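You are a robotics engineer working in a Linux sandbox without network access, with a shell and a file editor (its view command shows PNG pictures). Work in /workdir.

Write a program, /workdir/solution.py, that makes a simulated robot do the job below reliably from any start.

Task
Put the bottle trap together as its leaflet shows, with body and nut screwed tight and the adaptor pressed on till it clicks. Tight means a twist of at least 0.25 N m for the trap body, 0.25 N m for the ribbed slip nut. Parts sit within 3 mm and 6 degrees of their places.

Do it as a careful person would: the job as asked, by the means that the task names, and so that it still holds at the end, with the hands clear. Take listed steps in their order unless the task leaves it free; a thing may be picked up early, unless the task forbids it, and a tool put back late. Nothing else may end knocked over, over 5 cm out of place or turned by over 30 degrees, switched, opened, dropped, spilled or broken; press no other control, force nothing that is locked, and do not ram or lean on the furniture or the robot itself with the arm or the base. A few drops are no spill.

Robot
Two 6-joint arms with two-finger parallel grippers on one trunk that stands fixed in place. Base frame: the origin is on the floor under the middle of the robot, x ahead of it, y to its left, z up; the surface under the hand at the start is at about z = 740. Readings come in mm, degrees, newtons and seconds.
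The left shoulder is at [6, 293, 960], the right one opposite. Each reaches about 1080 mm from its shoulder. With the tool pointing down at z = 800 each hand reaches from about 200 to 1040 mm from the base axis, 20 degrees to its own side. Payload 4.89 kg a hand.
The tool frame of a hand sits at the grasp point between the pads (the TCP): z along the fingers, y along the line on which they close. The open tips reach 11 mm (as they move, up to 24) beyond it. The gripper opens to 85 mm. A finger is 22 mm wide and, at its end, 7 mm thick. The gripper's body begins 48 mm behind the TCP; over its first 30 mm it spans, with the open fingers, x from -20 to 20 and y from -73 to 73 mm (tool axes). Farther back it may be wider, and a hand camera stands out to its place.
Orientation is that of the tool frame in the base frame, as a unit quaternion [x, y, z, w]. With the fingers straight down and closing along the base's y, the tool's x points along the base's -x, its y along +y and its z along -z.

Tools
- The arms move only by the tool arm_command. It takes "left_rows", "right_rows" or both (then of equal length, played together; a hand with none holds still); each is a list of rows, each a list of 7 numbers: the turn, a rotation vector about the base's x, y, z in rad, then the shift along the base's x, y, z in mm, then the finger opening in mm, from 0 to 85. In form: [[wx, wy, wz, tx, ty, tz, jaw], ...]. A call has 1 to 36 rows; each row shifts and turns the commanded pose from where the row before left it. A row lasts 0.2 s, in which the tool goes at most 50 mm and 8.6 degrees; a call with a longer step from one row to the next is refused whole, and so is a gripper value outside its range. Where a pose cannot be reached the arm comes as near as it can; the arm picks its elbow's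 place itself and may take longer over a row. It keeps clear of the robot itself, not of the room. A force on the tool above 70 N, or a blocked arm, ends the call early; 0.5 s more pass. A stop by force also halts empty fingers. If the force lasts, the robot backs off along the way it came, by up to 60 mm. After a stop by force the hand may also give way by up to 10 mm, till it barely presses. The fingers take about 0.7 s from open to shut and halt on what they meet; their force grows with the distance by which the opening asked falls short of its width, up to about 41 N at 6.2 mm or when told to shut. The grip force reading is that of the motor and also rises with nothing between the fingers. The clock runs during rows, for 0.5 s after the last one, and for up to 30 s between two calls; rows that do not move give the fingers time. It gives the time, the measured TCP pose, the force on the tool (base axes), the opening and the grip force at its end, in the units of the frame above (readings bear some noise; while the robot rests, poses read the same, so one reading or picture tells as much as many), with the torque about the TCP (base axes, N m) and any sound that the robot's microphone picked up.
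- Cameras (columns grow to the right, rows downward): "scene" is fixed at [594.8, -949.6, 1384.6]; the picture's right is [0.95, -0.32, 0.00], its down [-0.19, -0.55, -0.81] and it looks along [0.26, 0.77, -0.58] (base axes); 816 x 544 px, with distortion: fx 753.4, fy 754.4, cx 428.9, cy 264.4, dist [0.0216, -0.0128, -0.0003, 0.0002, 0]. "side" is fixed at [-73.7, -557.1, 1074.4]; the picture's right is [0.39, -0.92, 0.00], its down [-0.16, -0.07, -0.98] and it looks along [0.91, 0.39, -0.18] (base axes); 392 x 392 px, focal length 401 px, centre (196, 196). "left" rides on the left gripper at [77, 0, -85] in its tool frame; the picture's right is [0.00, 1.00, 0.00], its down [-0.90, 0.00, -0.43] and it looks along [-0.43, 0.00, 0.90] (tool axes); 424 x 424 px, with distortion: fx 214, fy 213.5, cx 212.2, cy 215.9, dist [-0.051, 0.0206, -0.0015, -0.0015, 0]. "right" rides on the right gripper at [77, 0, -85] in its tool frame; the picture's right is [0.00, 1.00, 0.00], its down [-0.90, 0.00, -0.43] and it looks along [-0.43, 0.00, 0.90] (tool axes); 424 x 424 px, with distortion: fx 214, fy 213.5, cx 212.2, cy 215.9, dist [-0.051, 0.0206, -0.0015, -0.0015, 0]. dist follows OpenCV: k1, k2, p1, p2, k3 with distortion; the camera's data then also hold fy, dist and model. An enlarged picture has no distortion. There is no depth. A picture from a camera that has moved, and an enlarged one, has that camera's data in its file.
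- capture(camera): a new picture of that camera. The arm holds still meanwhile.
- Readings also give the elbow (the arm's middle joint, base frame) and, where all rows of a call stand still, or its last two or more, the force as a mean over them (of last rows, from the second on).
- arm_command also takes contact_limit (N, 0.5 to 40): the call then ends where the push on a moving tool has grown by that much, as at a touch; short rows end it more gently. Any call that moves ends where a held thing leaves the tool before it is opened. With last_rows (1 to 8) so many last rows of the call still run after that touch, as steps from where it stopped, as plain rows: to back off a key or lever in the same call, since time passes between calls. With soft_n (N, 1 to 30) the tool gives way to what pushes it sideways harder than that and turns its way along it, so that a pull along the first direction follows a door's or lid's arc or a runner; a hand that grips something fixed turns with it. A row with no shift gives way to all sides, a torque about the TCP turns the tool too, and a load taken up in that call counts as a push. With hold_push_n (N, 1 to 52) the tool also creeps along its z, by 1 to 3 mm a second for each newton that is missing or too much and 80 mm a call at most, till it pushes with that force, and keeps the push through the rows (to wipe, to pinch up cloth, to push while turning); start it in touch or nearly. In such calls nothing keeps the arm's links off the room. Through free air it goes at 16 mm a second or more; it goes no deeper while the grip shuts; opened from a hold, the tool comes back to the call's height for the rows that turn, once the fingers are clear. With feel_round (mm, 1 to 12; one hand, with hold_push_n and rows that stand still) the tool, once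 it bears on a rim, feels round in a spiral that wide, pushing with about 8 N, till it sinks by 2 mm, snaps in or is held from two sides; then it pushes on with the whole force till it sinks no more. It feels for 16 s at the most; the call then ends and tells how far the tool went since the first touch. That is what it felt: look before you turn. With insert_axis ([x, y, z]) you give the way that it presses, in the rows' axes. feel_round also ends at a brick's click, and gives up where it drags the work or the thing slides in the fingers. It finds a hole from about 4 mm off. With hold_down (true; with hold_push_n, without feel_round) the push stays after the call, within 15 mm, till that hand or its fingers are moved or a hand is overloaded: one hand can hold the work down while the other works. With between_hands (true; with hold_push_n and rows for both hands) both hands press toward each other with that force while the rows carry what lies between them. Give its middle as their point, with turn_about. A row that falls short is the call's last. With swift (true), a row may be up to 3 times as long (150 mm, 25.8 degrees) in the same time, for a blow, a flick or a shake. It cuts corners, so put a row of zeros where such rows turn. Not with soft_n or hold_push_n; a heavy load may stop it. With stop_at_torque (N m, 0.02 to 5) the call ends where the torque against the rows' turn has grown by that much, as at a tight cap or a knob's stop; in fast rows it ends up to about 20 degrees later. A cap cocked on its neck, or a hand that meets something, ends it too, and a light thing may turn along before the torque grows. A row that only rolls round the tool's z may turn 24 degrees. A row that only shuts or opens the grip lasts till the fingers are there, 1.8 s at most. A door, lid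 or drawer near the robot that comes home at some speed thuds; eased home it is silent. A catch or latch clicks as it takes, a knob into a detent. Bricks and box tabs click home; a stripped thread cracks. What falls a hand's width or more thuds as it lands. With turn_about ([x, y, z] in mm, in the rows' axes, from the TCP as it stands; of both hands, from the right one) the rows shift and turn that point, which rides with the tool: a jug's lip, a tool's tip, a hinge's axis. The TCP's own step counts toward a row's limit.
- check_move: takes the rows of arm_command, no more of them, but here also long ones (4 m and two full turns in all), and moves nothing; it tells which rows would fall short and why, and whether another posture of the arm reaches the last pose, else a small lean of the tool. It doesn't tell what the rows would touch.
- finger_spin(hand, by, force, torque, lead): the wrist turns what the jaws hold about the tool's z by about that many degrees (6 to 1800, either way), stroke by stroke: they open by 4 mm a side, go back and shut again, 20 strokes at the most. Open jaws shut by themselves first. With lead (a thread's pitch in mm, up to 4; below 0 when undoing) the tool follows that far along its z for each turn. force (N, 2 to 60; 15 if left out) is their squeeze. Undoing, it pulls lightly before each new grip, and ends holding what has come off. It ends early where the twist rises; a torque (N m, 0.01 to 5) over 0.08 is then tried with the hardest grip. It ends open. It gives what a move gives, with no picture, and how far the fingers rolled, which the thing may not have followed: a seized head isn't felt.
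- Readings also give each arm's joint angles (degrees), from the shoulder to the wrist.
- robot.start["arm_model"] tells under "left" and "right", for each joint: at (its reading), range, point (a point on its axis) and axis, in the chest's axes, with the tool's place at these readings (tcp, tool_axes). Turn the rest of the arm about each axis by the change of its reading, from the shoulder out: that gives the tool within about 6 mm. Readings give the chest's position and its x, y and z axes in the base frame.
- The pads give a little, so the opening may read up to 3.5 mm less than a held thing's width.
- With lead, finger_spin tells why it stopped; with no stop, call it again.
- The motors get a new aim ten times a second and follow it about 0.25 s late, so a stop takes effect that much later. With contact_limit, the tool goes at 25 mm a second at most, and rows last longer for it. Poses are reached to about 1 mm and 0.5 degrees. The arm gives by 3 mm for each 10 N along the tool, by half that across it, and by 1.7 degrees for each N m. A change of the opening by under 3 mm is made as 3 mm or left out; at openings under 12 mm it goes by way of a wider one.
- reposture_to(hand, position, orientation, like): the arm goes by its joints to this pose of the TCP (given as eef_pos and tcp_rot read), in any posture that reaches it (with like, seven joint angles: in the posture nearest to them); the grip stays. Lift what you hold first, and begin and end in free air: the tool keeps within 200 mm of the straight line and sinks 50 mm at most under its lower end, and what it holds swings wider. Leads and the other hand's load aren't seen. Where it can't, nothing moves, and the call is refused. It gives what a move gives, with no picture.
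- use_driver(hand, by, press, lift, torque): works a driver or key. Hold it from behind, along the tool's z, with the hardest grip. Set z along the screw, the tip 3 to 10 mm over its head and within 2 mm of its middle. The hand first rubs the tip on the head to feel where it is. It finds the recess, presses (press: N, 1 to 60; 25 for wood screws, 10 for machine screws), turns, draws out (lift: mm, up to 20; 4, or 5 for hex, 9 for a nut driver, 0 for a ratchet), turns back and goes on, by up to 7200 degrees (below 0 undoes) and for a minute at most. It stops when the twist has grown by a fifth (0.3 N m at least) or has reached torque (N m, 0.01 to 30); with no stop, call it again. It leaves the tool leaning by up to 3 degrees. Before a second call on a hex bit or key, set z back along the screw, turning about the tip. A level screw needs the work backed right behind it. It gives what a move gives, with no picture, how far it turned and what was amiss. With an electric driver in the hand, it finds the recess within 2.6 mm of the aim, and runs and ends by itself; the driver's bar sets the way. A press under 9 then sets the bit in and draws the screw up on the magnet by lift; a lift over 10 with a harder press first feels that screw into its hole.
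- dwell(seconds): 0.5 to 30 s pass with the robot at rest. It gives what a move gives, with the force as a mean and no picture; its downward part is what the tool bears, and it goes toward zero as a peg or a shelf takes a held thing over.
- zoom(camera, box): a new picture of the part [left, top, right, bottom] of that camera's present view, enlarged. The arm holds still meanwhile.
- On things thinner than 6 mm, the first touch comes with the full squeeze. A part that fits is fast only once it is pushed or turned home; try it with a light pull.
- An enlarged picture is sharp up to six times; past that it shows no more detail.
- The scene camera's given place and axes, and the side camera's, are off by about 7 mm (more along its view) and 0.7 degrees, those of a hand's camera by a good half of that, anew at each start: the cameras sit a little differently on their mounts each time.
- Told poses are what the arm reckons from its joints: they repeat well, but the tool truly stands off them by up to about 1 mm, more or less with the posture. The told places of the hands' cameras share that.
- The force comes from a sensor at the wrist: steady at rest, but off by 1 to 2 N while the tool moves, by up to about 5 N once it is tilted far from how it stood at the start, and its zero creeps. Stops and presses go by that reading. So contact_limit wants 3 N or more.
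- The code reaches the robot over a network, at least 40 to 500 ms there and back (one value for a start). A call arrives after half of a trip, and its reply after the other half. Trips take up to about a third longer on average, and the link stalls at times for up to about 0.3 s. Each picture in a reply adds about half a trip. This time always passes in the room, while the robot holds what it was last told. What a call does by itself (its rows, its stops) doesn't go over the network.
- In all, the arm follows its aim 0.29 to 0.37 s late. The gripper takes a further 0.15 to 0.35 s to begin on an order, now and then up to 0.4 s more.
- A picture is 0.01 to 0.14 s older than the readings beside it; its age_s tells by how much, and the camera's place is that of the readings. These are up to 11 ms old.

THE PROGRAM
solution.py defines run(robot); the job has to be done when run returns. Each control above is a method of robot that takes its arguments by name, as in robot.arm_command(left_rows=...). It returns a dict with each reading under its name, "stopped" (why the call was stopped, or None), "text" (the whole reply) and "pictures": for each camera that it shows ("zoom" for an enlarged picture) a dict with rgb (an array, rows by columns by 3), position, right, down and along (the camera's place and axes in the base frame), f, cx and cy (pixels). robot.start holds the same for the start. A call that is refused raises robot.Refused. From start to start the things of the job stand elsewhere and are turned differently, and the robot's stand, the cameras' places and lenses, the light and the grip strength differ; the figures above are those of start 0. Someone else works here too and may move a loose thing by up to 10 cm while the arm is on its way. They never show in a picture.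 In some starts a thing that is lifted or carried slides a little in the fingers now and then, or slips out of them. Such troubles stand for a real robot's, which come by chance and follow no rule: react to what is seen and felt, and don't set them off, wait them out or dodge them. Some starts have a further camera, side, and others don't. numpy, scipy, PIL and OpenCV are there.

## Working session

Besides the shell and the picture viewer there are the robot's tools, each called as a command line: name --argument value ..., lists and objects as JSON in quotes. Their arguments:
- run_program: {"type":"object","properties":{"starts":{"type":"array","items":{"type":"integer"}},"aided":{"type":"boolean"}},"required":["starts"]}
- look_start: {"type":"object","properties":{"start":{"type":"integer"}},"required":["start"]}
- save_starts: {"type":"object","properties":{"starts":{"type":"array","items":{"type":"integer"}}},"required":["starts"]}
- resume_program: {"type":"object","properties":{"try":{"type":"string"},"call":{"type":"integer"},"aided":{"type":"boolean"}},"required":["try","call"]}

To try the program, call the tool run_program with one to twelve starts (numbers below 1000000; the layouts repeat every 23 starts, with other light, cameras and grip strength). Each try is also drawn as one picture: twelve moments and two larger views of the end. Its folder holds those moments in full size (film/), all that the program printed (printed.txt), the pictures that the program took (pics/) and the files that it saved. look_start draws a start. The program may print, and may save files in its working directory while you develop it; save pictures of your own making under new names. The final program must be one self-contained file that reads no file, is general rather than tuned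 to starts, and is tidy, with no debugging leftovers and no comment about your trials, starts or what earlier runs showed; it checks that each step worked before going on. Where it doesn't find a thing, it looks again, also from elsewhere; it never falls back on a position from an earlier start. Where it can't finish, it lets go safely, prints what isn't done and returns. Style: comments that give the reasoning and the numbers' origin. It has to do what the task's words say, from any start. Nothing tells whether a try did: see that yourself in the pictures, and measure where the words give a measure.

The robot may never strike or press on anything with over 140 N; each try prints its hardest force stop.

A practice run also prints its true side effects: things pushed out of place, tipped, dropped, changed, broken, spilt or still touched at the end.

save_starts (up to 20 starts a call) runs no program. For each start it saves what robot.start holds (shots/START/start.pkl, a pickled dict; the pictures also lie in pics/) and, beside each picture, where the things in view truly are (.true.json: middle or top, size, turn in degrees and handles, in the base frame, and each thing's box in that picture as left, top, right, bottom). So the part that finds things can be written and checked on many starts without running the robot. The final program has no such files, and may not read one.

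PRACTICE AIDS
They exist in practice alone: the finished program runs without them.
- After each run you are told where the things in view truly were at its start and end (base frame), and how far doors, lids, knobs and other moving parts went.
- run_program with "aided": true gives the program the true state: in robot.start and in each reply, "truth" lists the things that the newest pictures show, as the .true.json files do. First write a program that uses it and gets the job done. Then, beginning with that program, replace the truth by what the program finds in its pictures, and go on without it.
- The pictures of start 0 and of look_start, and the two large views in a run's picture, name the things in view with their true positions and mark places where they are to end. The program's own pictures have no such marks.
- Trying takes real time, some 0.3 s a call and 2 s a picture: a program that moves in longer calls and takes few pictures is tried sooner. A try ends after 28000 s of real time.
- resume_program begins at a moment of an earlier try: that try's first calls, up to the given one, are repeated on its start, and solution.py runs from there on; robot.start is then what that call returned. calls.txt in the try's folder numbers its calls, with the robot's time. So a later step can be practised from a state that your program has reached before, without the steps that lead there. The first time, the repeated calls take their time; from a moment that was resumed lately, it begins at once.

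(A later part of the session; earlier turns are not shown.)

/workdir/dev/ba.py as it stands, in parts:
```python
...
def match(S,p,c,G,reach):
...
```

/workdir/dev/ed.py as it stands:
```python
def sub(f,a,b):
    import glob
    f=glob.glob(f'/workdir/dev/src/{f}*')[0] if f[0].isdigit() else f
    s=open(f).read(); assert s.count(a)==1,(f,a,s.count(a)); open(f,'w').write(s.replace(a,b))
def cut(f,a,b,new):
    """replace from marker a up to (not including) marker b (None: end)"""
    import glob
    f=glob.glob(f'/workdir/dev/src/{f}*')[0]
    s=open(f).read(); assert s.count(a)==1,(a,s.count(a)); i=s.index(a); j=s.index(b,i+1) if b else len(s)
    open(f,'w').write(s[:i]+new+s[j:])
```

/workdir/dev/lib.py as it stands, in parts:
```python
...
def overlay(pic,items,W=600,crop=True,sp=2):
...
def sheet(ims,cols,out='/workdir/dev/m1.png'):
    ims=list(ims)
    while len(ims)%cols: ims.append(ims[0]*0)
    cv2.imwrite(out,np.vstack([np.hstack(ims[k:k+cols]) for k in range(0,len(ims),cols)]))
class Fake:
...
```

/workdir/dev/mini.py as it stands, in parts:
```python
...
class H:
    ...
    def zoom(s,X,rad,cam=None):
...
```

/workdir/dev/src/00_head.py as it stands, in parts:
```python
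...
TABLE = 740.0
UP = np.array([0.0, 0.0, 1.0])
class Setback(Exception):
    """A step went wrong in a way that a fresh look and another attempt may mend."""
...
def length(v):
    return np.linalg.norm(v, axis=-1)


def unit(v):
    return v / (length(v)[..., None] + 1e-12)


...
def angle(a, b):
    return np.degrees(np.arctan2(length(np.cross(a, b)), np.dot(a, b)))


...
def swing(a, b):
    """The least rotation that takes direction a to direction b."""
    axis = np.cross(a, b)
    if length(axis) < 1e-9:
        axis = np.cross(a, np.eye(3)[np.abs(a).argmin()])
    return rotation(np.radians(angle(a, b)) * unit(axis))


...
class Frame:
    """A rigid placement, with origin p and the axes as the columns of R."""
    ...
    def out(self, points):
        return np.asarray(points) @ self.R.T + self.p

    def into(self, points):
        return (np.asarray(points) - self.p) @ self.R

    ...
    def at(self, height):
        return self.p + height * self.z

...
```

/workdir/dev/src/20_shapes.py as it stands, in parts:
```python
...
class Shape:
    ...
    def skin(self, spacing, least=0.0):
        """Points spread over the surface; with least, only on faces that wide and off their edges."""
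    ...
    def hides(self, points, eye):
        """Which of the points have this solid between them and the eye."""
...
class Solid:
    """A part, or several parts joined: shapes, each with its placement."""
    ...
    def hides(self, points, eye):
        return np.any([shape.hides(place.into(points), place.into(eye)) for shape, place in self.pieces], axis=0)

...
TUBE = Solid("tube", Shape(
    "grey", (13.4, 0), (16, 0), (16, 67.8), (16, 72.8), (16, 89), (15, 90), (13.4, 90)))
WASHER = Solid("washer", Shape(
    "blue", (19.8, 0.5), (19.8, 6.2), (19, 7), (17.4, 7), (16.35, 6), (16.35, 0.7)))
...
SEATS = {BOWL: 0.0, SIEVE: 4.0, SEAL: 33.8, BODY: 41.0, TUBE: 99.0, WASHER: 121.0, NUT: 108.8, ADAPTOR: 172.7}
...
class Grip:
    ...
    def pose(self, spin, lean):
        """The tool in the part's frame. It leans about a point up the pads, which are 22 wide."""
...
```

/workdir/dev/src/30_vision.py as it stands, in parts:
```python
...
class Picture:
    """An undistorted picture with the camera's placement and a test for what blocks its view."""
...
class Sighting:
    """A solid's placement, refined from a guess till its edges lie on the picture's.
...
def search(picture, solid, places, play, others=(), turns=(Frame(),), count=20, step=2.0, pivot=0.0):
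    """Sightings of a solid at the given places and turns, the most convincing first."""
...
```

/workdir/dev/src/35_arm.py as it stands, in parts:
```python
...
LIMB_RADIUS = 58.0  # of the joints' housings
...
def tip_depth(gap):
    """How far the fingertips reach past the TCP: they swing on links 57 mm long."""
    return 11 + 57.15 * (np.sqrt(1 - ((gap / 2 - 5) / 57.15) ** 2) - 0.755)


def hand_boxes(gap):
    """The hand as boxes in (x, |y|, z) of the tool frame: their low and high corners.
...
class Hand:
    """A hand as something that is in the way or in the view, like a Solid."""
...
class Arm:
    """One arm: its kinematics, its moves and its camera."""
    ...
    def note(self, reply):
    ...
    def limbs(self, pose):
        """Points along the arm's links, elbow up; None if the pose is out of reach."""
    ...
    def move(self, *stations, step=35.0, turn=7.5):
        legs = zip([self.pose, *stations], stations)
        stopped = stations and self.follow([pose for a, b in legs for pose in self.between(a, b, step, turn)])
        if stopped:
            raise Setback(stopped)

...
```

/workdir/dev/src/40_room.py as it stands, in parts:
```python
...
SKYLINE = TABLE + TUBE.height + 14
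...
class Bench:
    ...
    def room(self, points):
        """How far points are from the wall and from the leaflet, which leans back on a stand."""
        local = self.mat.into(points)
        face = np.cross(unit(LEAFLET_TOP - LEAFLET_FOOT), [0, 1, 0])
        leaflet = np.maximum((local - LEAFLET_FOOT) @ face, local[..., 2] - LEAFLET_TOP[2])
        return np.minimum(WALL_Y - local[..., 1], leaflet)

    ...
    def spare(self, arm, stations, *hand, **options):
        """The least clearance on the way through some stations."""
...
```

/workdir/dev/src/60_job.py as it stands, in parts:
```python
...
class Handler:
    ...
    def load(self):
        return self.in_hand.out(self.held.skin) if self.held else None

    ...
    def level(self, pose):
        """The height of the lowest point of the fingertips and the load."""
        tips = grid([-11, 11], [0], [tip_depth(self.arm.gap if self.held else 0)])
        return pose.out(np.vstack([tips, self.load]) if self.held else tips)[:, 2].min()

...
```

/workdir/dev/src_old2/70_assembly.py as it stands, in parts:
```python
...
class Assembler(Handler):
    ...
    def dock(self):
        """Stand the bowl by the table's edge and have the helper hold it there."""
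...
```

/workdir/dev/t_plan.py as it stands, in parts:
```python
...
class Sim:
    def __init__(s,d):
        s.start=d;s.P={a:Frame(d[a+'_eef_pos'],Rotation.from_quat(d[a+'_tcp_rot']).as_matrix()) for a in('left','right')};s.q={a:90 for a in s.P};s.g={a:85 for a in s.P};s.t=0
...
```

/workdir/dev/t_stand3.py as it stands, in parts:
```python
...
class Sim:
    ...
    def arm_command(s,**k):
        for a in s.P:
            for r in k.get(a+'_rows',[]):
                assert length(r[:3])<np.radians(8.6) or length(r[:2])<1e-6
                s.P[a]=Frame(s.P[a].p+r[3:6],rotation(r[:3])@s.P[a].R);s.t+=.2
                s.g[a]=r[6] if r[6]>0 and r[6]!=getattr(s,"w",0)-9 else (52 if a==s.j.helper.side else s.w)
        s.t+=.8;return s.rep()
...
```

View /workdir/dev/m1.png

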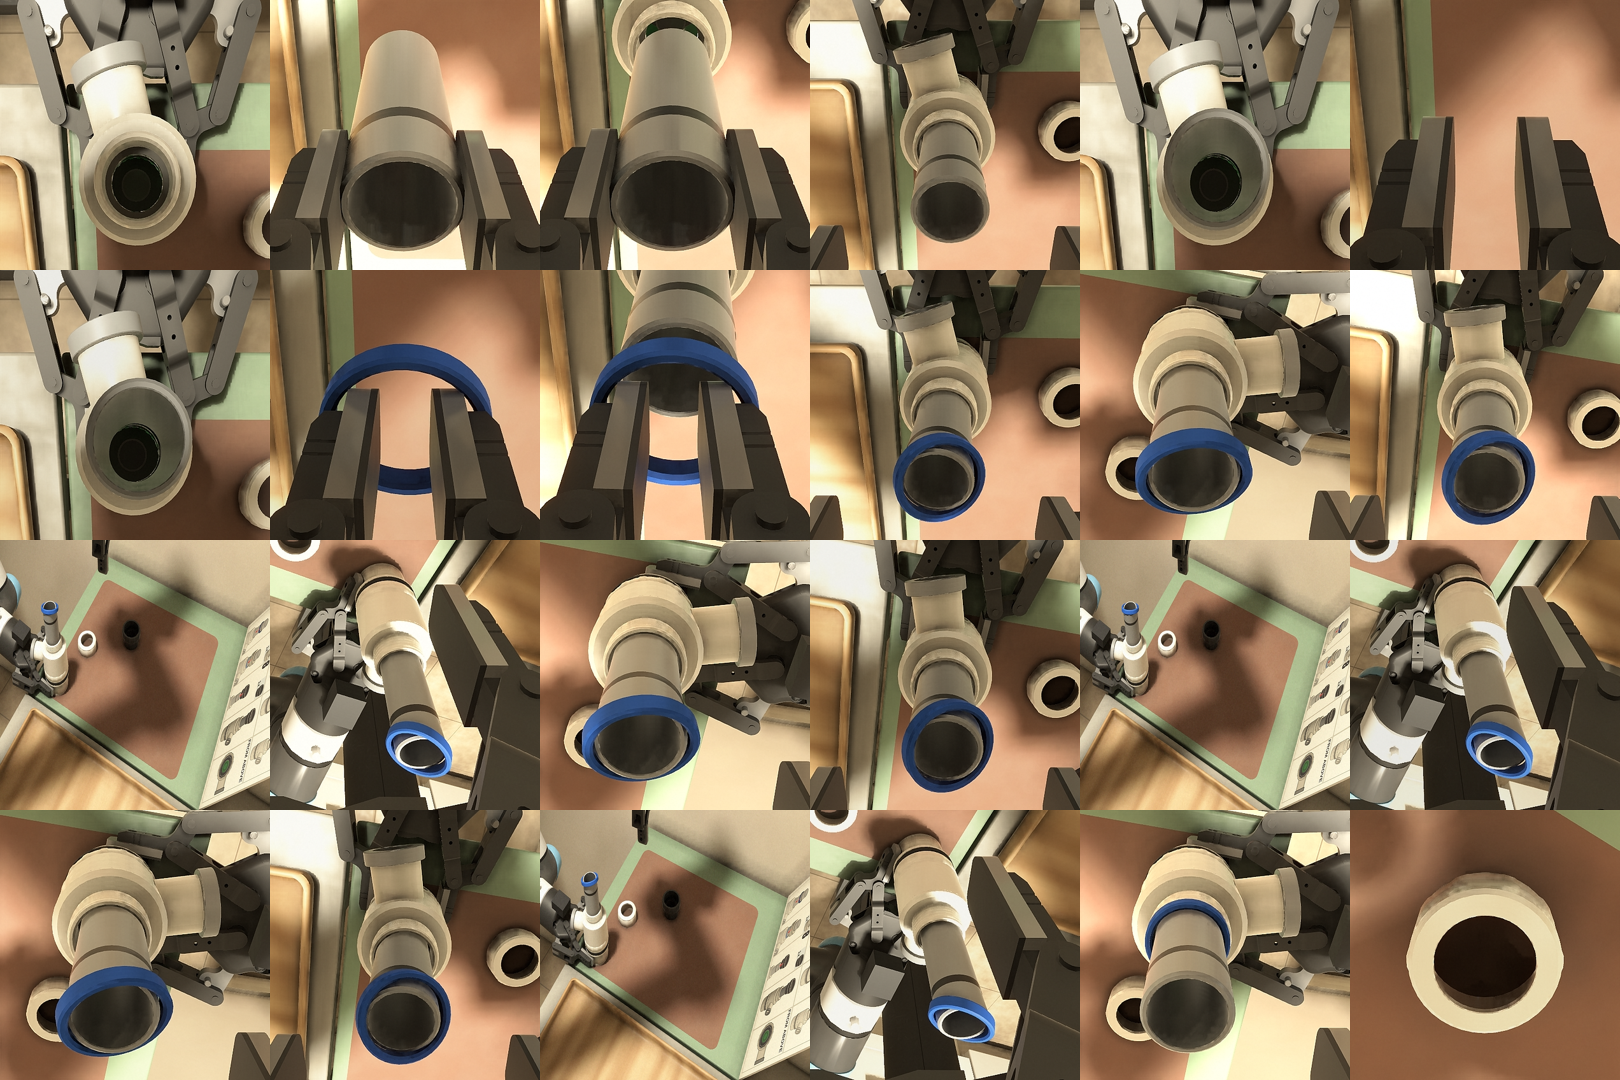

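View /workdir/dev/m2.png

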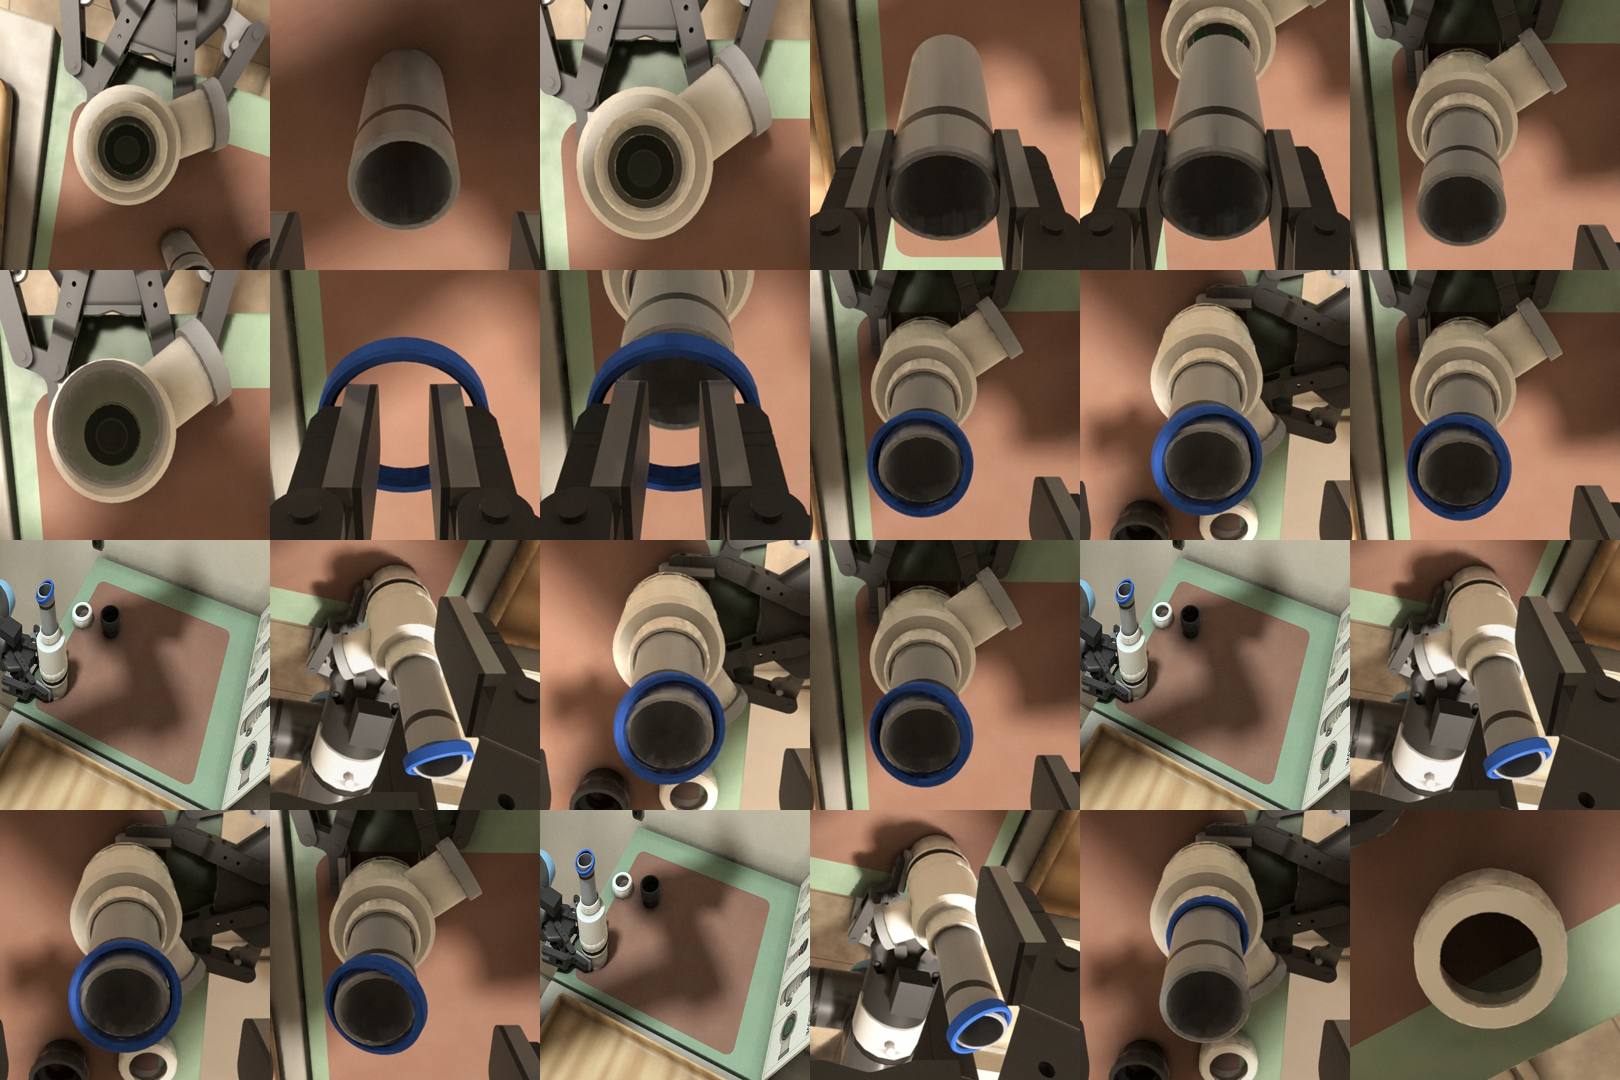

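```bash
cd /workdir/dev && cat > t_two.py <<'E'
from lib import *
s=pickle.load(open('/workdir/runs/044_start3015/s.pkl','rb'))
d=next(iter([pickle.load(open('/workdir/runs/045_start3015/rec.pkl','rb'))]))[2]
A,H=Arm(Fake(d),'right'),Arm(Fake(d),'left')
A.note(s);H.note(s)
a,h=A.limbs(A.pose),H.limbs(H.pose)
print(a);print(h)
D=length(a[:,None]-h);print(D.min(),np.unravel_index(D.argmin(),D.shape))
sk=A.pose.out(Hand(A.gap).skin);D=length(sk[:,None]-h);k=np.unravel_index(D.argmin(),D.shape);print('hand-limb',D.min(),k,Hand(A.gap).skin[k[0]])
hs=H.pose.out(Hand(H.gap).skin);print('hand-hand',length(sk[:,None]-hs).min(),'limb-hand',length(a[:,None]-hs).min())
print(A.hand,A.knuckle,A.offsets)
E
python t_two.py; grep -n "zoom\|capture" ../runs/043_start3017/calls.txt | sed -n 28,60p | tr '\n' ';'; echo; ls ../runs/043_start3017/pics/*.png | sed 's/.*\///' | sed -n 30,64p | tr '\n' ' '; grep -h "put washer\|put seal\|seat washer\|seat seal" ../runs/045*/log.txt | cut -c1-220
```

```text
[[ -27.37 -313.21  959.9 ]
 [  28.55 -267.5  1004.73]
 [  84.47 -221.79 1049.57]
 [ 140.39 -176.08 1094.4 ]
 [ 196.32 -130.38 1139.23]
 [ 252.24  -84.67 1184.06]
 [ 335.16 -186.12 1184.06]
 [ 390.87 -140.59 1152.94]
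 [ 446.58  -95.05 1121.81]
 [ 502.3   -49.51 1090.68]
 [ 558.01   -3.98 1059.55]
 [ 613.72   41.56 1028.42]
 [ 533.35  139.89 1028.42]
 [ 610.74  203.14 1023.57]]
[[  -8.89  300.27  959.9 ]
 [  63.35  258.67  976.54]
 [ 135.58  217.08  993.18]
 [ 207.81  175.48 1009.82]
 [ 280.05  133.89 1026.46]
 [ 352.28   92.29 1043.1 ]
 [ 417.69  205.89 1043.1 ]
 [ 449.9   187.34  974.07]
 [ 482.11  168.8   905.03]
 [ 514.32  150.25  836.  ]
 [ 546.53  131.7   766.97]
 [ 578.74  113.15  697.94]
 [ 515.35    3.06  697.94]
 [ 530.27   -5.53  796.51]]
110.31645317079146 (np.int64(12), np.int64(7))
hand-limb 120.52860754744559 (np.int64(1505), np.int64(8)) [  42.  -42. -190.]
hand-hand 84.0971259427601 limb-hand 207.09173540305727
242.10000000000002 100.06762713285453 [138.06   7.02   6.98 134.02]
90:90 189.1 s zoom;99:99 201.7 s zoom;103:103 208.1 s capture;104:104 208.6 s zoom;111:111 227.0 s zoom;112:112 227.3 s zoom;114:114 229.9 s zoom;127:127 312.4 s zoom;131:131 317.8 s capture;132:132 318.2 s zoom;137:137 331.4 s zoom;138:138 331.8 s zoom;140:140 334.2 s zoom;147:147 345.0 s zoom;151:151 352.7 s capture;160:160 372.3 s capture;164:164 378.6 s capture;174:174 399.6 s capture;178:178 405.9 s capture;190:190 431.0 s capture;196:196 449.2 s zoom;197:197 449.6 s zoom;201:201 456.0 s capture;205:205 463.2 s capture;211:211 480.3 s zoom;212:212 480.6 s zoom;214:214 483.0 s zoom;220:220 491.2 s zoom;229:229 507.6 s zoom;241:241 528.4 s zoom;244:244 532.5 s capture;245:245 534.3 s zoom;247:247 538.7 s capture;
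109_zoom.png 110_zoom.png 112_zoom.png 122_zoom.png 127_right.png 128_zoom.png 136_zoom.png 137_zoom.png 139_zoom.png 153_zoom.png 158_right.png 159_zoom.png 164_zoom.png 165_zoom.png 167_zoom.png 175_zoom.png 179_right.png 189_right.png 194_right.png 205_right.png 209_right.png 222_right.png 229_zoom.png 230_zoom.png 234_right.png 238_right.png 245_zoom.png 246_zoom.png 248_zoom.png 254_zoom.png 264_zoom.png 277_zoom.png 280_right.png 281_zoom.png 283_right.png put seal proud -1.04 [ 0.09 0.47 51.83] | #100 t228 z818.3 F[-0.6, 0, 4.1] Tz0.01 g38.0/0  
 seat seal 0.52 0.35 0.53 -0.63 {seal [707, -185] y-24.0 t0 [774, 781]}
put washer proud -0.24 [ 1.43 -0.31 185.37] | #221 t522 z953.1 F[0, -0.1, 4.8] Tz0.00 g13.7/0  
 seat washer 0.51 0.86 0.56 0.40 {washer [706, -184] y-94.0 t0 [861, 868]}
put seal proud -0.57 [ 0.19 -0.08 53.59] | #98 t199 z818.6 F[-0.8, -0.5, 5.1] Tz0.02 g37.6/0  
 seat seal 0.77 0.41 0.52 0.18 {seal [632, -193] y-87.0 t0 [774, 781]}
put washer proud -1.68 [ -0.45 -1.27 184.84] | #224 t486 z952.3 F[0.6, 0, 3.3] Tz0.02 g13.6/0  
 seat washer 0.75 0.92 0.58 -0.29 {washer [632, -193] y-26.0 t0 [861, 868]}
put seal proud -1.91 [ 0.62 0.07 51.89] | #96 t235 z818.5 F[0.4, 0.1, 2.4] Tz-0.01 g36.8/0  
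 seat seal 0.61 0.44 0.50 -0.43 {seal [615, -286] y-34.0 t0 [774, 781]}
put washer proud -1.71 [ 1.64 1.06 184.52] | #185 t475 z952.9 F[0.8, -0.5, 4] Tz0.01 g13.5/0  
 seat washer 0.60 0.89 0.58 -0.18 {washer [614, -286] y-13.0 t0 [861, 868]}
```

```bash
cd /workdir/dev && cp -r src src_039 && python - <<'E'
from ed import sub
sub('00','''another attempt may mend."""
''','''another attempt may mend."""


class OutOfReach(Setback):
    """The arm fell short of a pose."""
''')
sub('35','''raise Setback("the arm could not reach a pose")''','''raise OutOfReach("the arm could not reach a pose")''')
sub('35','''    """A hand as something that is in the way or in the view, like a Solid."""''','''    """A hand as something that is in the way or in the view, like a Solid; limbs are points along its arm."""''')
sub('35','''    def __init__(self, gap):
        self.low, self.high = hand_boxes(gap)
''','''    def __init__(self, gap, limbs=None):
        self.limbs = limbs
        self.low, self.high = hand_boxes(gap)
''')
sub('40','''            spare.append(self.room(pose.out(load)).min() + 2)
''','''            spare.append(self.room(pose.out(load)).min() + 2)

        def from_hand(points, first=0):
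            x, y, z = pose.into(points).T
            folded = np.column_stack([x, np.abs(y), z])[:, None]
            return length(folded - folded.clip(low[first:], high[first:])).min()

        for other_arm in (hand.limbs for hand, _ in self.hands if hand.limbs is not None):
            spare.append(length(other_arm[:, None] - limbs).min() - 2 * LIMB_RADIUS - 12)
            spare.append(from_hand(other_arm) - LIMB_RADIUS - 12)
''')
sub('40','''            local = pose.into(points)
            folded = np.column_stack([local[:, 0], np.abs(local[:, 1]), local[:, 2]])[:, None]
            first = 3 if solid is target else 0
            spare.append(length(folded - folded.clip(low[first:], high[first:])).min() - margin)
''','''            spare.append(from_hand(points, 3 if solid is target else 0) - margin)
''')
sub('40','length(local[::2, None] - load[::3])','length(points[::2, None] - pose.out(load[::3]))')
sub('70','self.bench.hands = [(Hand(helper.gap), helper.pose)]','self.bench.hands = [(Hand(helper.gap, helper.limbs(dock.pose)), helper.pose)]')
sub('60','''        rise = (self.headroom if over_trap else TABLE if self.held else SKYLINE) - self.level(arm.pose)
        for way in (-arm.pose.z, unit(UP + 0.3 * unit((arm.base - arm.pose.p) * [1, 1, 0]))):
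            goal = arm.pose + way * rise / max(way[2], 0.5)
            if rise > 1 and arm.limbs(goal) is not None:
                return arm.move(goal, step=10.0 if self.held else 25.0)
''','''        height = self.headroom if over_trap else TABLE if self.held else SKYLINE
        for way in (-arm.pose.z, UP, unit(UP + 0.3 * unit((arm.base - arm.pose.p) * [1, 1, 0]))):
            rise = height - self.level(arm.pose)
            goal = arm.pose + way * rise / max(way[2], 0.5)
            if rise > 1 and arm.limbs(goal) is not None:
                with suppress(OutOfReach):
                    return arm.move(goal, step=10.0 if self.held else 25.0)
''')
E
nproc; (for a in "0 1 2 3 4 5" "6 7 8 9 10 11" "12 13 14 15 16 17" "18 19 20 21 22"; do python t_plan.py 0 $a & done; wait) 2>&1 | sort -n | cut -c1-160
```

```text
2
0 r bowl0 dock-134/0 r0 t180 tube16 | 304s cpu 30
1 r bowl0 dock+18/0 r-4 t180 sieve8 seal0 | 323s cpu 30
2 r sieve0 bowl0 dock+0/0 r-3 t180 body24 | 315s cpu 31
3 r body0 bowl0 dock-53/0 r-1 t180 | 292s cpu 30
4 r bowl0 dock-135/0 r-1 t180 sieve8 washer8 | 313s cpu 31
5 r bowl0 dock-108/0 r0 t180 sieve8 body8 | 318s cpu 22
6 r nut0 bowl0 dock+0/0 r-2 t180 sieve16 seal0 | 351s cpu 33
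7 r adaptor0 bowl0 dock+54/0 r-3 t180 | 296s cpu 31
8 r tube0 bowl0 dock-108/0 r-2 t180 body8 adaptor8 | 334s cpu 33
9 l adaptor0 bowl0 dock-81/40 r-6 t122 sieve16 seal16 | 344s cpu 43
10 r seal0 bowl0 dock-17/0 r-1 t180 | 307s cpu 27
11 r bowl0 dock-108/0 r0 t180 seal0 | 305s cpu 17
12 r bowl0 dock-44/0 r-3 t180 tube16 | 292s cpu 29
13 l body0 bowl16 dock-53/39 r-4 t122 sieve24 | 322s cpu 39
14 l bowl0 dock-54/50 r-3 t108 seal0 washer32 nut32 | 357s cpu 34
15 r nut8 bowl0 dock+71/0 r-6 t179 seal0 body32 | 352s cpu 31
16 l adaptor0 bowl8 dock-44/50 r0 t108 seal24 | 326s cpu 35
17 l bowl0 dock-27/50 r-1 t108 sieve16 seal16 body8 | 337s cpu 18
18 r bowl0 dock+0/0 r-3 t180 tube16 | 294s cpu 29
19 r bowl0 dock+26/0 r-2 t180 sieve24 | 292s cpu 29
20 r seal0 bowl0 dock+0/0 r-2 t180 body8 | 324s cpu 34
21 r bowl0 dock-116/0 r0 t180 body8 | 296s cpu 30
22 r bowl0 dock+63/0 r-4 t180 tube16 | 300s cpu 30
```

```bash
cd /workdir/dev && grep -n "zoom\|capture" ../runs/043_start3018/calls.txt | sed -n 40,58p | tr '\n' ';'; echo;  ls ../runs/043_start3018/pics/*.png | sed 's/.*\///' | cat -n | sed -n 42,62p | tr '\n\t' '  '; cat > ../solution.py <<'E'
import numpy as np
def run(robot):
    def show(tag, r):
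        z = robot.zoom(camera="right", box=[150, 215, 274, 339])
        print(tag, r["right_eef_pos"], r["right_force"], r["right_finger_gap"], r["stopped"], [t for t in z["truth"] if t["name"] in ("tube washer", "inlet tube")])
    show("at", robot.start)
    show("10.2", robot.arm_command(right_rows=[[0,0,0,0,0,0,10.2]]*3))
    show("7", robot.arm_command(right_rows=[[0,0,0,0,0,0,7]]*3))
    show("0.7", robot.arm_command(right_rows=[[0,0,0,0,0,0,0.7]]*3))
E
```

```text
136:136 379.2 s zoom;138:138 381.9 s zoom;145:145 395.3 s zoom;149:149 403.7 s capture;154:154 423.5 s zoom;155:155 424.4 s zoom;157:157 427.4 s zoom;164:164 439.5 s zoom;173:173 458.2 s zoom;185:185 482.7 s zoom;188:188 487.9 s capture;189:189 490.2 s zoom;191:191 495.7 s capture;193:193 500.9 s capture;195:195 505.9 s capture;197:197 510.9 s capture;199:199 513.9 s zoom;208:208 537.6 s zoom;220:220 561.8 s zoom;
    42 160_zoom.png     43 165_zoom.png     44 166_zoom.png     45 169_zoom.png     46 176_zoom.png     47 181_right.png     48 186_zoom.png     49 187_zoom.png     50 190_zoom.png     51 197_zoom.png     52 207_zoom.png     53 220_zoom.png     54 223_right.png     55 224_zoom.png     56 226_right.png     57 228_right.png     58 231_right.png     59 233_right.png     60 235_zoom.png     61 245_zoom.png     62 258_zoom.png 
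```

resume_program --try "043_start3017" --call 216 --aided true

```text
start 3017: the program ran to its end; ended at 492 s after 7 calls; force stops 0; side effects: trap bowl is still touched; trap tube is still touched; picture: runs/046_start3017/film.png
truly, at the start (base frame, mm): trap bowl middle [659.0, -188.0, 768.0], turned 141.0 degrees; scrap sieve middle [897.0, -77.0, 775.0], turned -64.0 degrees; bowl seal middle [872.0, -245.0, 743.0], turned -88.0 degrees; inlet tube middle [750.0, -270.0, 785.0], turned -70.0 degrees; tube washer middle [965.0, -115.0, 743.0], turned 137.0 degrees; trap body middle [927.0, -347.0, 780.0], turned 143.0 degrees; ribbed slip nut middle [727.0, -128.0, 752.0], turned -123.0 degrees; waste adaptor middle [848.0, -150.0, 758.0], turned -137.0 degrees; hand towel middle [445.0, -562.0, 760.0], its own corners [[540.0, -600.0, 741.0], [509.0, -508.0, 741.0], [290.0, -562.0, 741.0], [460.0, -544.0, 768.0]], 24% lying open; wooden linen tray middle [643.0, -460.0, 751.0], turned -135.0 degrees
truly, at the end (base frame, mm): trap bowl middle [633.0, -188.0, 768.0], turned 140.0 degrees; scrap sieve middle [632.0, -189.0, 779.0], turned -154.0 degrees; bowl seal middle [633.0, -189.0, 778.0], turned -87.0 degrees; inlet tube middle [630.0, -190.0, 885.0], turned -115.0 degrees; tube washer middle [632.0, -189.0, 865.0], turned 4.0 degrees; trap body middle [620.0, -181.0, 821.0], turned 151.0 degrees; ribbed slip nut middle [727.0, -128.0, 752.0], turned -123.0 degrees; waste adaptor middle [848.0, -150.0, 758.0], turned -137.0 degrees; wooden linen tray middle [643.0, -460.0, 751.0], turned -135.0 degrees; hand towel middle [445.0, -562.0, 760.0], its own corners [[540.0, -600.0, 741.0], [509.0, -508.0, 741.0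], [290.0, -562.0, 741.0], [460.0, -544.0, 768.0]], 24% lying open
at [633.5, -184.8, 953.4] [0.5, 0.7, 1.3] 13.6 stopped in row 5 (right hand): the force on the tool changed by as much as was asked; the commanded pose now lies on the row's line, as far along as the tool got [{'name': 'inlet tube', 'centre': [633.0, -187.0, 884.0], 'size': [31.0, 31.0, 90.0], 'yaw': -114.0, 'tilt': 0, 'foot_top_z': [839.0, 929.0]}, {'name': 'tube washer', 'centre': [633.0, -187.0, 931.0], 'size': [38.0, 38.0, 7.0], 'yaw': 17.0, 'tilt': 179, 'foot_top_z': [927.0, 935.0]}]
10.2 [633.4, -184.8, 953.6] [0.1, 0.7, 1.1] 9.6 None [{'name': 'inlet tube', 'centre': [633.0, -188.0, 884.0], 'size': [31.0, 31.0, 90.0], 'yaw': -114.0, 'tilt': 1, 'foot_top_z': [839.0, 929.0]}, {'name': 'tube washer', 'centre': [633.0, -188.0, 925.0], 'size': [38.0, 38.0, 7.0], 'yaw': 7.0, 'tilt': 161, 'foot_top_z': [913.0, 937.0]}]
7 [633.6, -184.5, 953.8] [0.4, 1.0, 3.2] 7.2 None [{'name': 'inlet tube', 'centre': [632.0, -189.0, 884.0], 'size': [31.0, 31.0, 90.0], 'yaw': -114.0, 'tilt': 2, 'foot_top_z': [839.0, 930.0]}, {'name': 'tube washer', 'centre': [631.0, -190.0, 924.0], 'size': [38.0, 38.0, 7.0], 'yaw': 6.0, 'tilt': 166, 'foot_top_z': [914.0, 934.0]}]
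0.7 [633.6, -184.8, 954.3] [0.4, 1.6, 2.9] 0.0 None [{'name': 'inlet tube', 'centre': [630.0, -190.0, 885.0], 'size': [31.0, 31.0, 90.0], 'yaw': -115.0, 'tilt': 4, 'foot_top_z': [839.0, 931.0]}, {'name': 'tube washer', 'centre': [632.0, -189.0, 865.0], 'size': [38.0, 38.0, 7.0], 'yaw': 4.0, 'tilt': 180, 'foot_top_z': [861.0, 868.0]}]
```

```bash
cd /workdir/dev && cp final_039.py ../solution.py; python - <<'E'
from PIL import Image
import glob
fs=sorted(glob.glob('/workdir/runs/046*/pics/*zoom.png'))[-5:]
print(fs)
W=Image.new('RGB',(5*380,380))
for k,f in enumerate(fs): W.paste(Image.open(f).resize((380,380)),(k*380,0))
W.save('m1.png')
E
```

```text
['/workdir/runs/046_start3017/pics/252_zoom.png', '/workdir/runs/046_start3017/pics/254_zoom.png', '/workdir/runs/046_start3017/pics/256_zoom.png', '/workdir/runs/046_start3017/pics/258_zoom.png']
```

View /workdir/dev/m1.png

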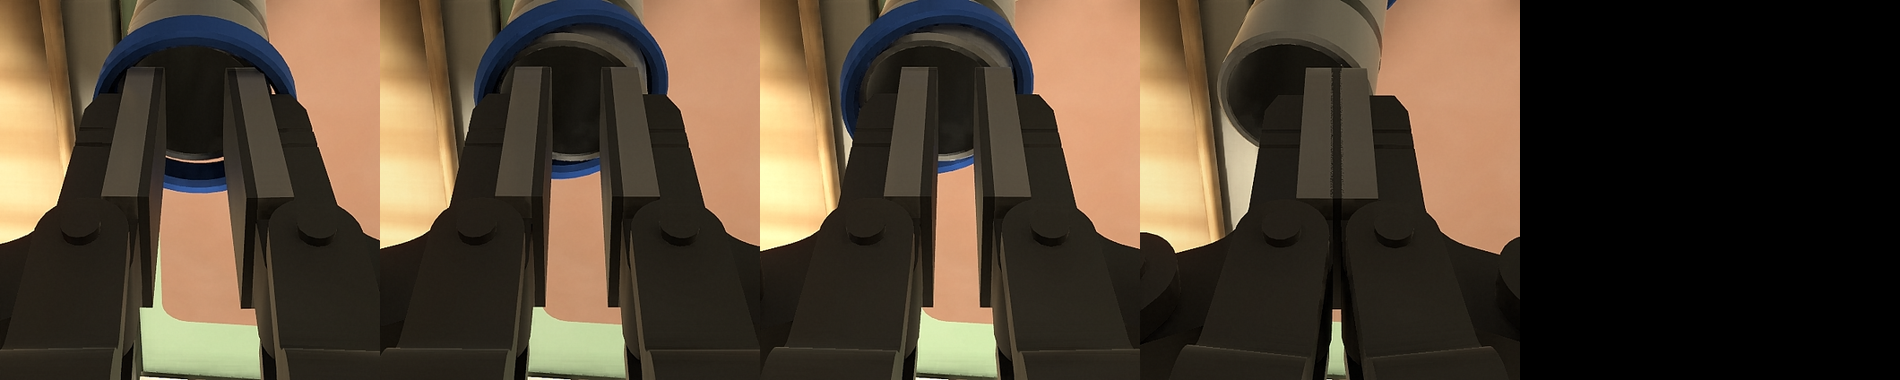

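```bash
cd /workdir/dev && cat > t_ring.py <<'E'
import glob,re,numpy as np,sys
np.set_printoptions(precision=2,suppress=True)
rows=[]
for f in sorted(glob.glob('/workdir/runs/0*/log.txt')):
    n=int(f.split('/')[-2][:3])
    if n<int(sys.argv[1]): continue
    L=open(f).read().split('\n');rim=None
    for k,l in enumerate(L):
        v=lambda l:np.array(re.search(r'\[([^\]]*)\]',l).group(1).split(),float)
        if l.startswith(' rim'): rim=v(l)
        m=re.match(r'put (seal|washer) proud (\S+)',l)
        if m and rim is not None and not L[k+1].startswith('put'):
            nx=' '.join(L[k+1:k+6]);s=re.search(r'seat \w+ .*?\{\w+ \[.*?\] y\S+ t(\d+) \[(\d+), (\d+)\]',nx)
            if not s: continue
            top=int(s.group(3));ok=top<(783 if m.group(1)=='seal' else 870)
            rows.append((m.group(1),f.split('/')[-2],float(m.group(2)),(v(l)-rim)[:2],ok,s.groups()))
for r in ('seal','washer'):
    R=[x for x in rows if x[0]==r];e=np.array([np.hypot(*x[3]) for x in R]);ok=np.array([x[4] for x in R])
    print(r,len(R),'hung',(~ok).sum(),'mean err',np.mean([x[3] for x in R],0),'sd',np.std([x[3] for x in R],0),'pct',np.percentile(e,[25,50,75,90]))
    for a,b in((0,.5),(.5,.8),(.8,1.1),(1.1,9)): m=(e>=a)&(e<b);print('  ',a,b,m.sum(),(~ok&m).sum())
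    for x in R:
        if not x[4]: print('  ',*x)
E
python t_ring.py 25
```

```text
seal 62 hung 0 mean err [0.26 0.06] sd [0.25 0.38] pct [0.33 0.49 0.62 0.77]
   0 0.5 33 0
   0.5 0.8 24 0
   0.8 1.1 5 0
   1.1 9 0 0
washer 58 hung 6 mean err [0.27 0.05] sd [0.44 0.32] pct [0.37 0.52 0.76 0.93]
   0 0.5 23 2
   0.5 0.8 23 2
   0.8 1.1 11 1
   1.1 9 1 1
   washer 028_start14 0.73 [ 0.4  -0.29] False ('16', '917', '937')
   washer 034_start69 -0.99 [0.37 0.39] False ('17', '916', '936')
   washer 034_start72 0.71 [0.59 0.34] False ('15', '916', '937')
   washer 034_start76 0.41 [0.   0.35] False ('13', '918', '935')
   washer 035_start89 1.02 [1.11 0.2 ] False ('17', '916', '936')
   washer 037_start2014 0.06 [ 0.13 -0.82] False ('15', '918', '934')
```

```bash
cd /workdir/dev && cat > t_ring2.py <<'E'
from lib import *
import re
def vpic(f):
    v=pickle.load(open(f,'rb'));tool=Frame(*v['tool']);cam=Frame(*v['cam']);hand=Hand(v['gap']);eye=tool.into(cam.p)
    return Picture(dict(f=v['f'],cx=v['c'][0]+.5,cy=v['c'][1]+.5,rgb=v['rgb']),cam,lambda p:hand.hides(tool.into(p),eye)),Frame(*v['frame']),tool
if __name__=='__main__':
  out=[];ims=[]
  for f in sorted(glob.glob('/workdir/runs/0*/log.txt')):
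    d=os.path.dirname(f)
    if int(d.split('/')[-1][:3])<28: continue
    L=open(f).read().split('\n');rim=None
    vec=lambda l:np.array(re.search(r'\[([^\]]*)\]',l).group(1).split(),float)
    vf=lambda l:d+'/'+re.search(r' (v\d+)',l).group(1)+'.pkl'
    for k,l in enumerate(L):
        if l.startswith(' rim'): rim=vec(l);tv=vf(L[k-1])
        if l.startswith(' held washer'): hv=vf(l)
        if l.startswith('put washer') and not L[k+1].startswith('put') and os.path.exists(hv):
            s=re.search(r'seat \w+ .*?\{\w+ \[.*?\] y\S+ t(\d+) \[(\d+), (\d+)\]',' '.join(L[k+1:k+6]))
            if not s: continue
            ok=int(s.group(3))<870
            _,trap,_=vpic(tv);p,ring,tool=vpic(hv)
            top=trap.p+rim;foot=trap.at(SEATS[TUBE]);g=Frame(foot,swing(UP,unit(top-foot)));g=g+(top-g.at(90))
            s2=Sighting(p,TUBE,g,np.array([1,1,.3,1.5,1.5,1]),[(WASHER,ring)],pivot=90.)
            e1=(vec(l)-rim)*[1,1,0]@tool.R;e2=(vec(l)+trap.p-s2.frame.at(90))*[1,1,0]@tool.R
            out.append((*e1[:2],*e2[:2],ok,s2.support,tool.into(ring.p)[2]-tip_depth(13.6),angle(ring.z,-tool.z)))
            if not ok: print(d[-13:],np.array(out[-1]));ims.append(overlay(p,[(TUBE,s2.frame),(WASHER,ring)],400,crop=False))
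  o=np.array(out);ok=o[:,4]>0
  print('ok mean',o[ok].mean(0),'\nsd',o[ok].std(0));print(np.sort(length(o[ok,2:4])));sheet(ims,3)
E
python t_ring2.py
```

```text
s/028_start14 [ 0.29 -0.4  -0.67 -0.15  0.    0.65  3.14  0.71]
s/034_start69 [ 0.02  0.54 -0.17  0.48  0.    0.77  3.14  1.17]
s/034_start72 [-0.17  0.66 -0.2   0.76  0.    0.74  2.44  4.95]
s/034_start76 [0.25 0.25 0.38 0.49 0.   0.81 2.86 2.28]
s/035_start89 [-0.64  0.93 -0.77  1.02  0.    0.73  2.64  4.96]
037_start2014 [-0.14 -0.82 -0.26 -0.57  0.    0.7   2.54  0.86]
ok mean [-0.13  0.19 -0.18  0.21  1.    0.73  3.22  0.92] 
sd [0.35 0.42 0.39 0.44 0.   0.04 0.57 0.94]
[0.09 0.11 0.13 0.13 0.27 0.27 0.28 0.29 0.33 0.34 0.34 0.34 0.34 0.35 0.36 0.36 0.39 0.43 0.44 0.48 0.48 0.48 0.49 0.5  0.52 0.53 0.59 0.59 0.6  0.62 0.63 0.66 0.66 0.67 0.68 0.69 0.7  0.71 0.72
 0.72 0.81 0.83 0.84 0.87 0.99 1.01 1.02 1.04 1.06 1.1  1.2  1.32]
```

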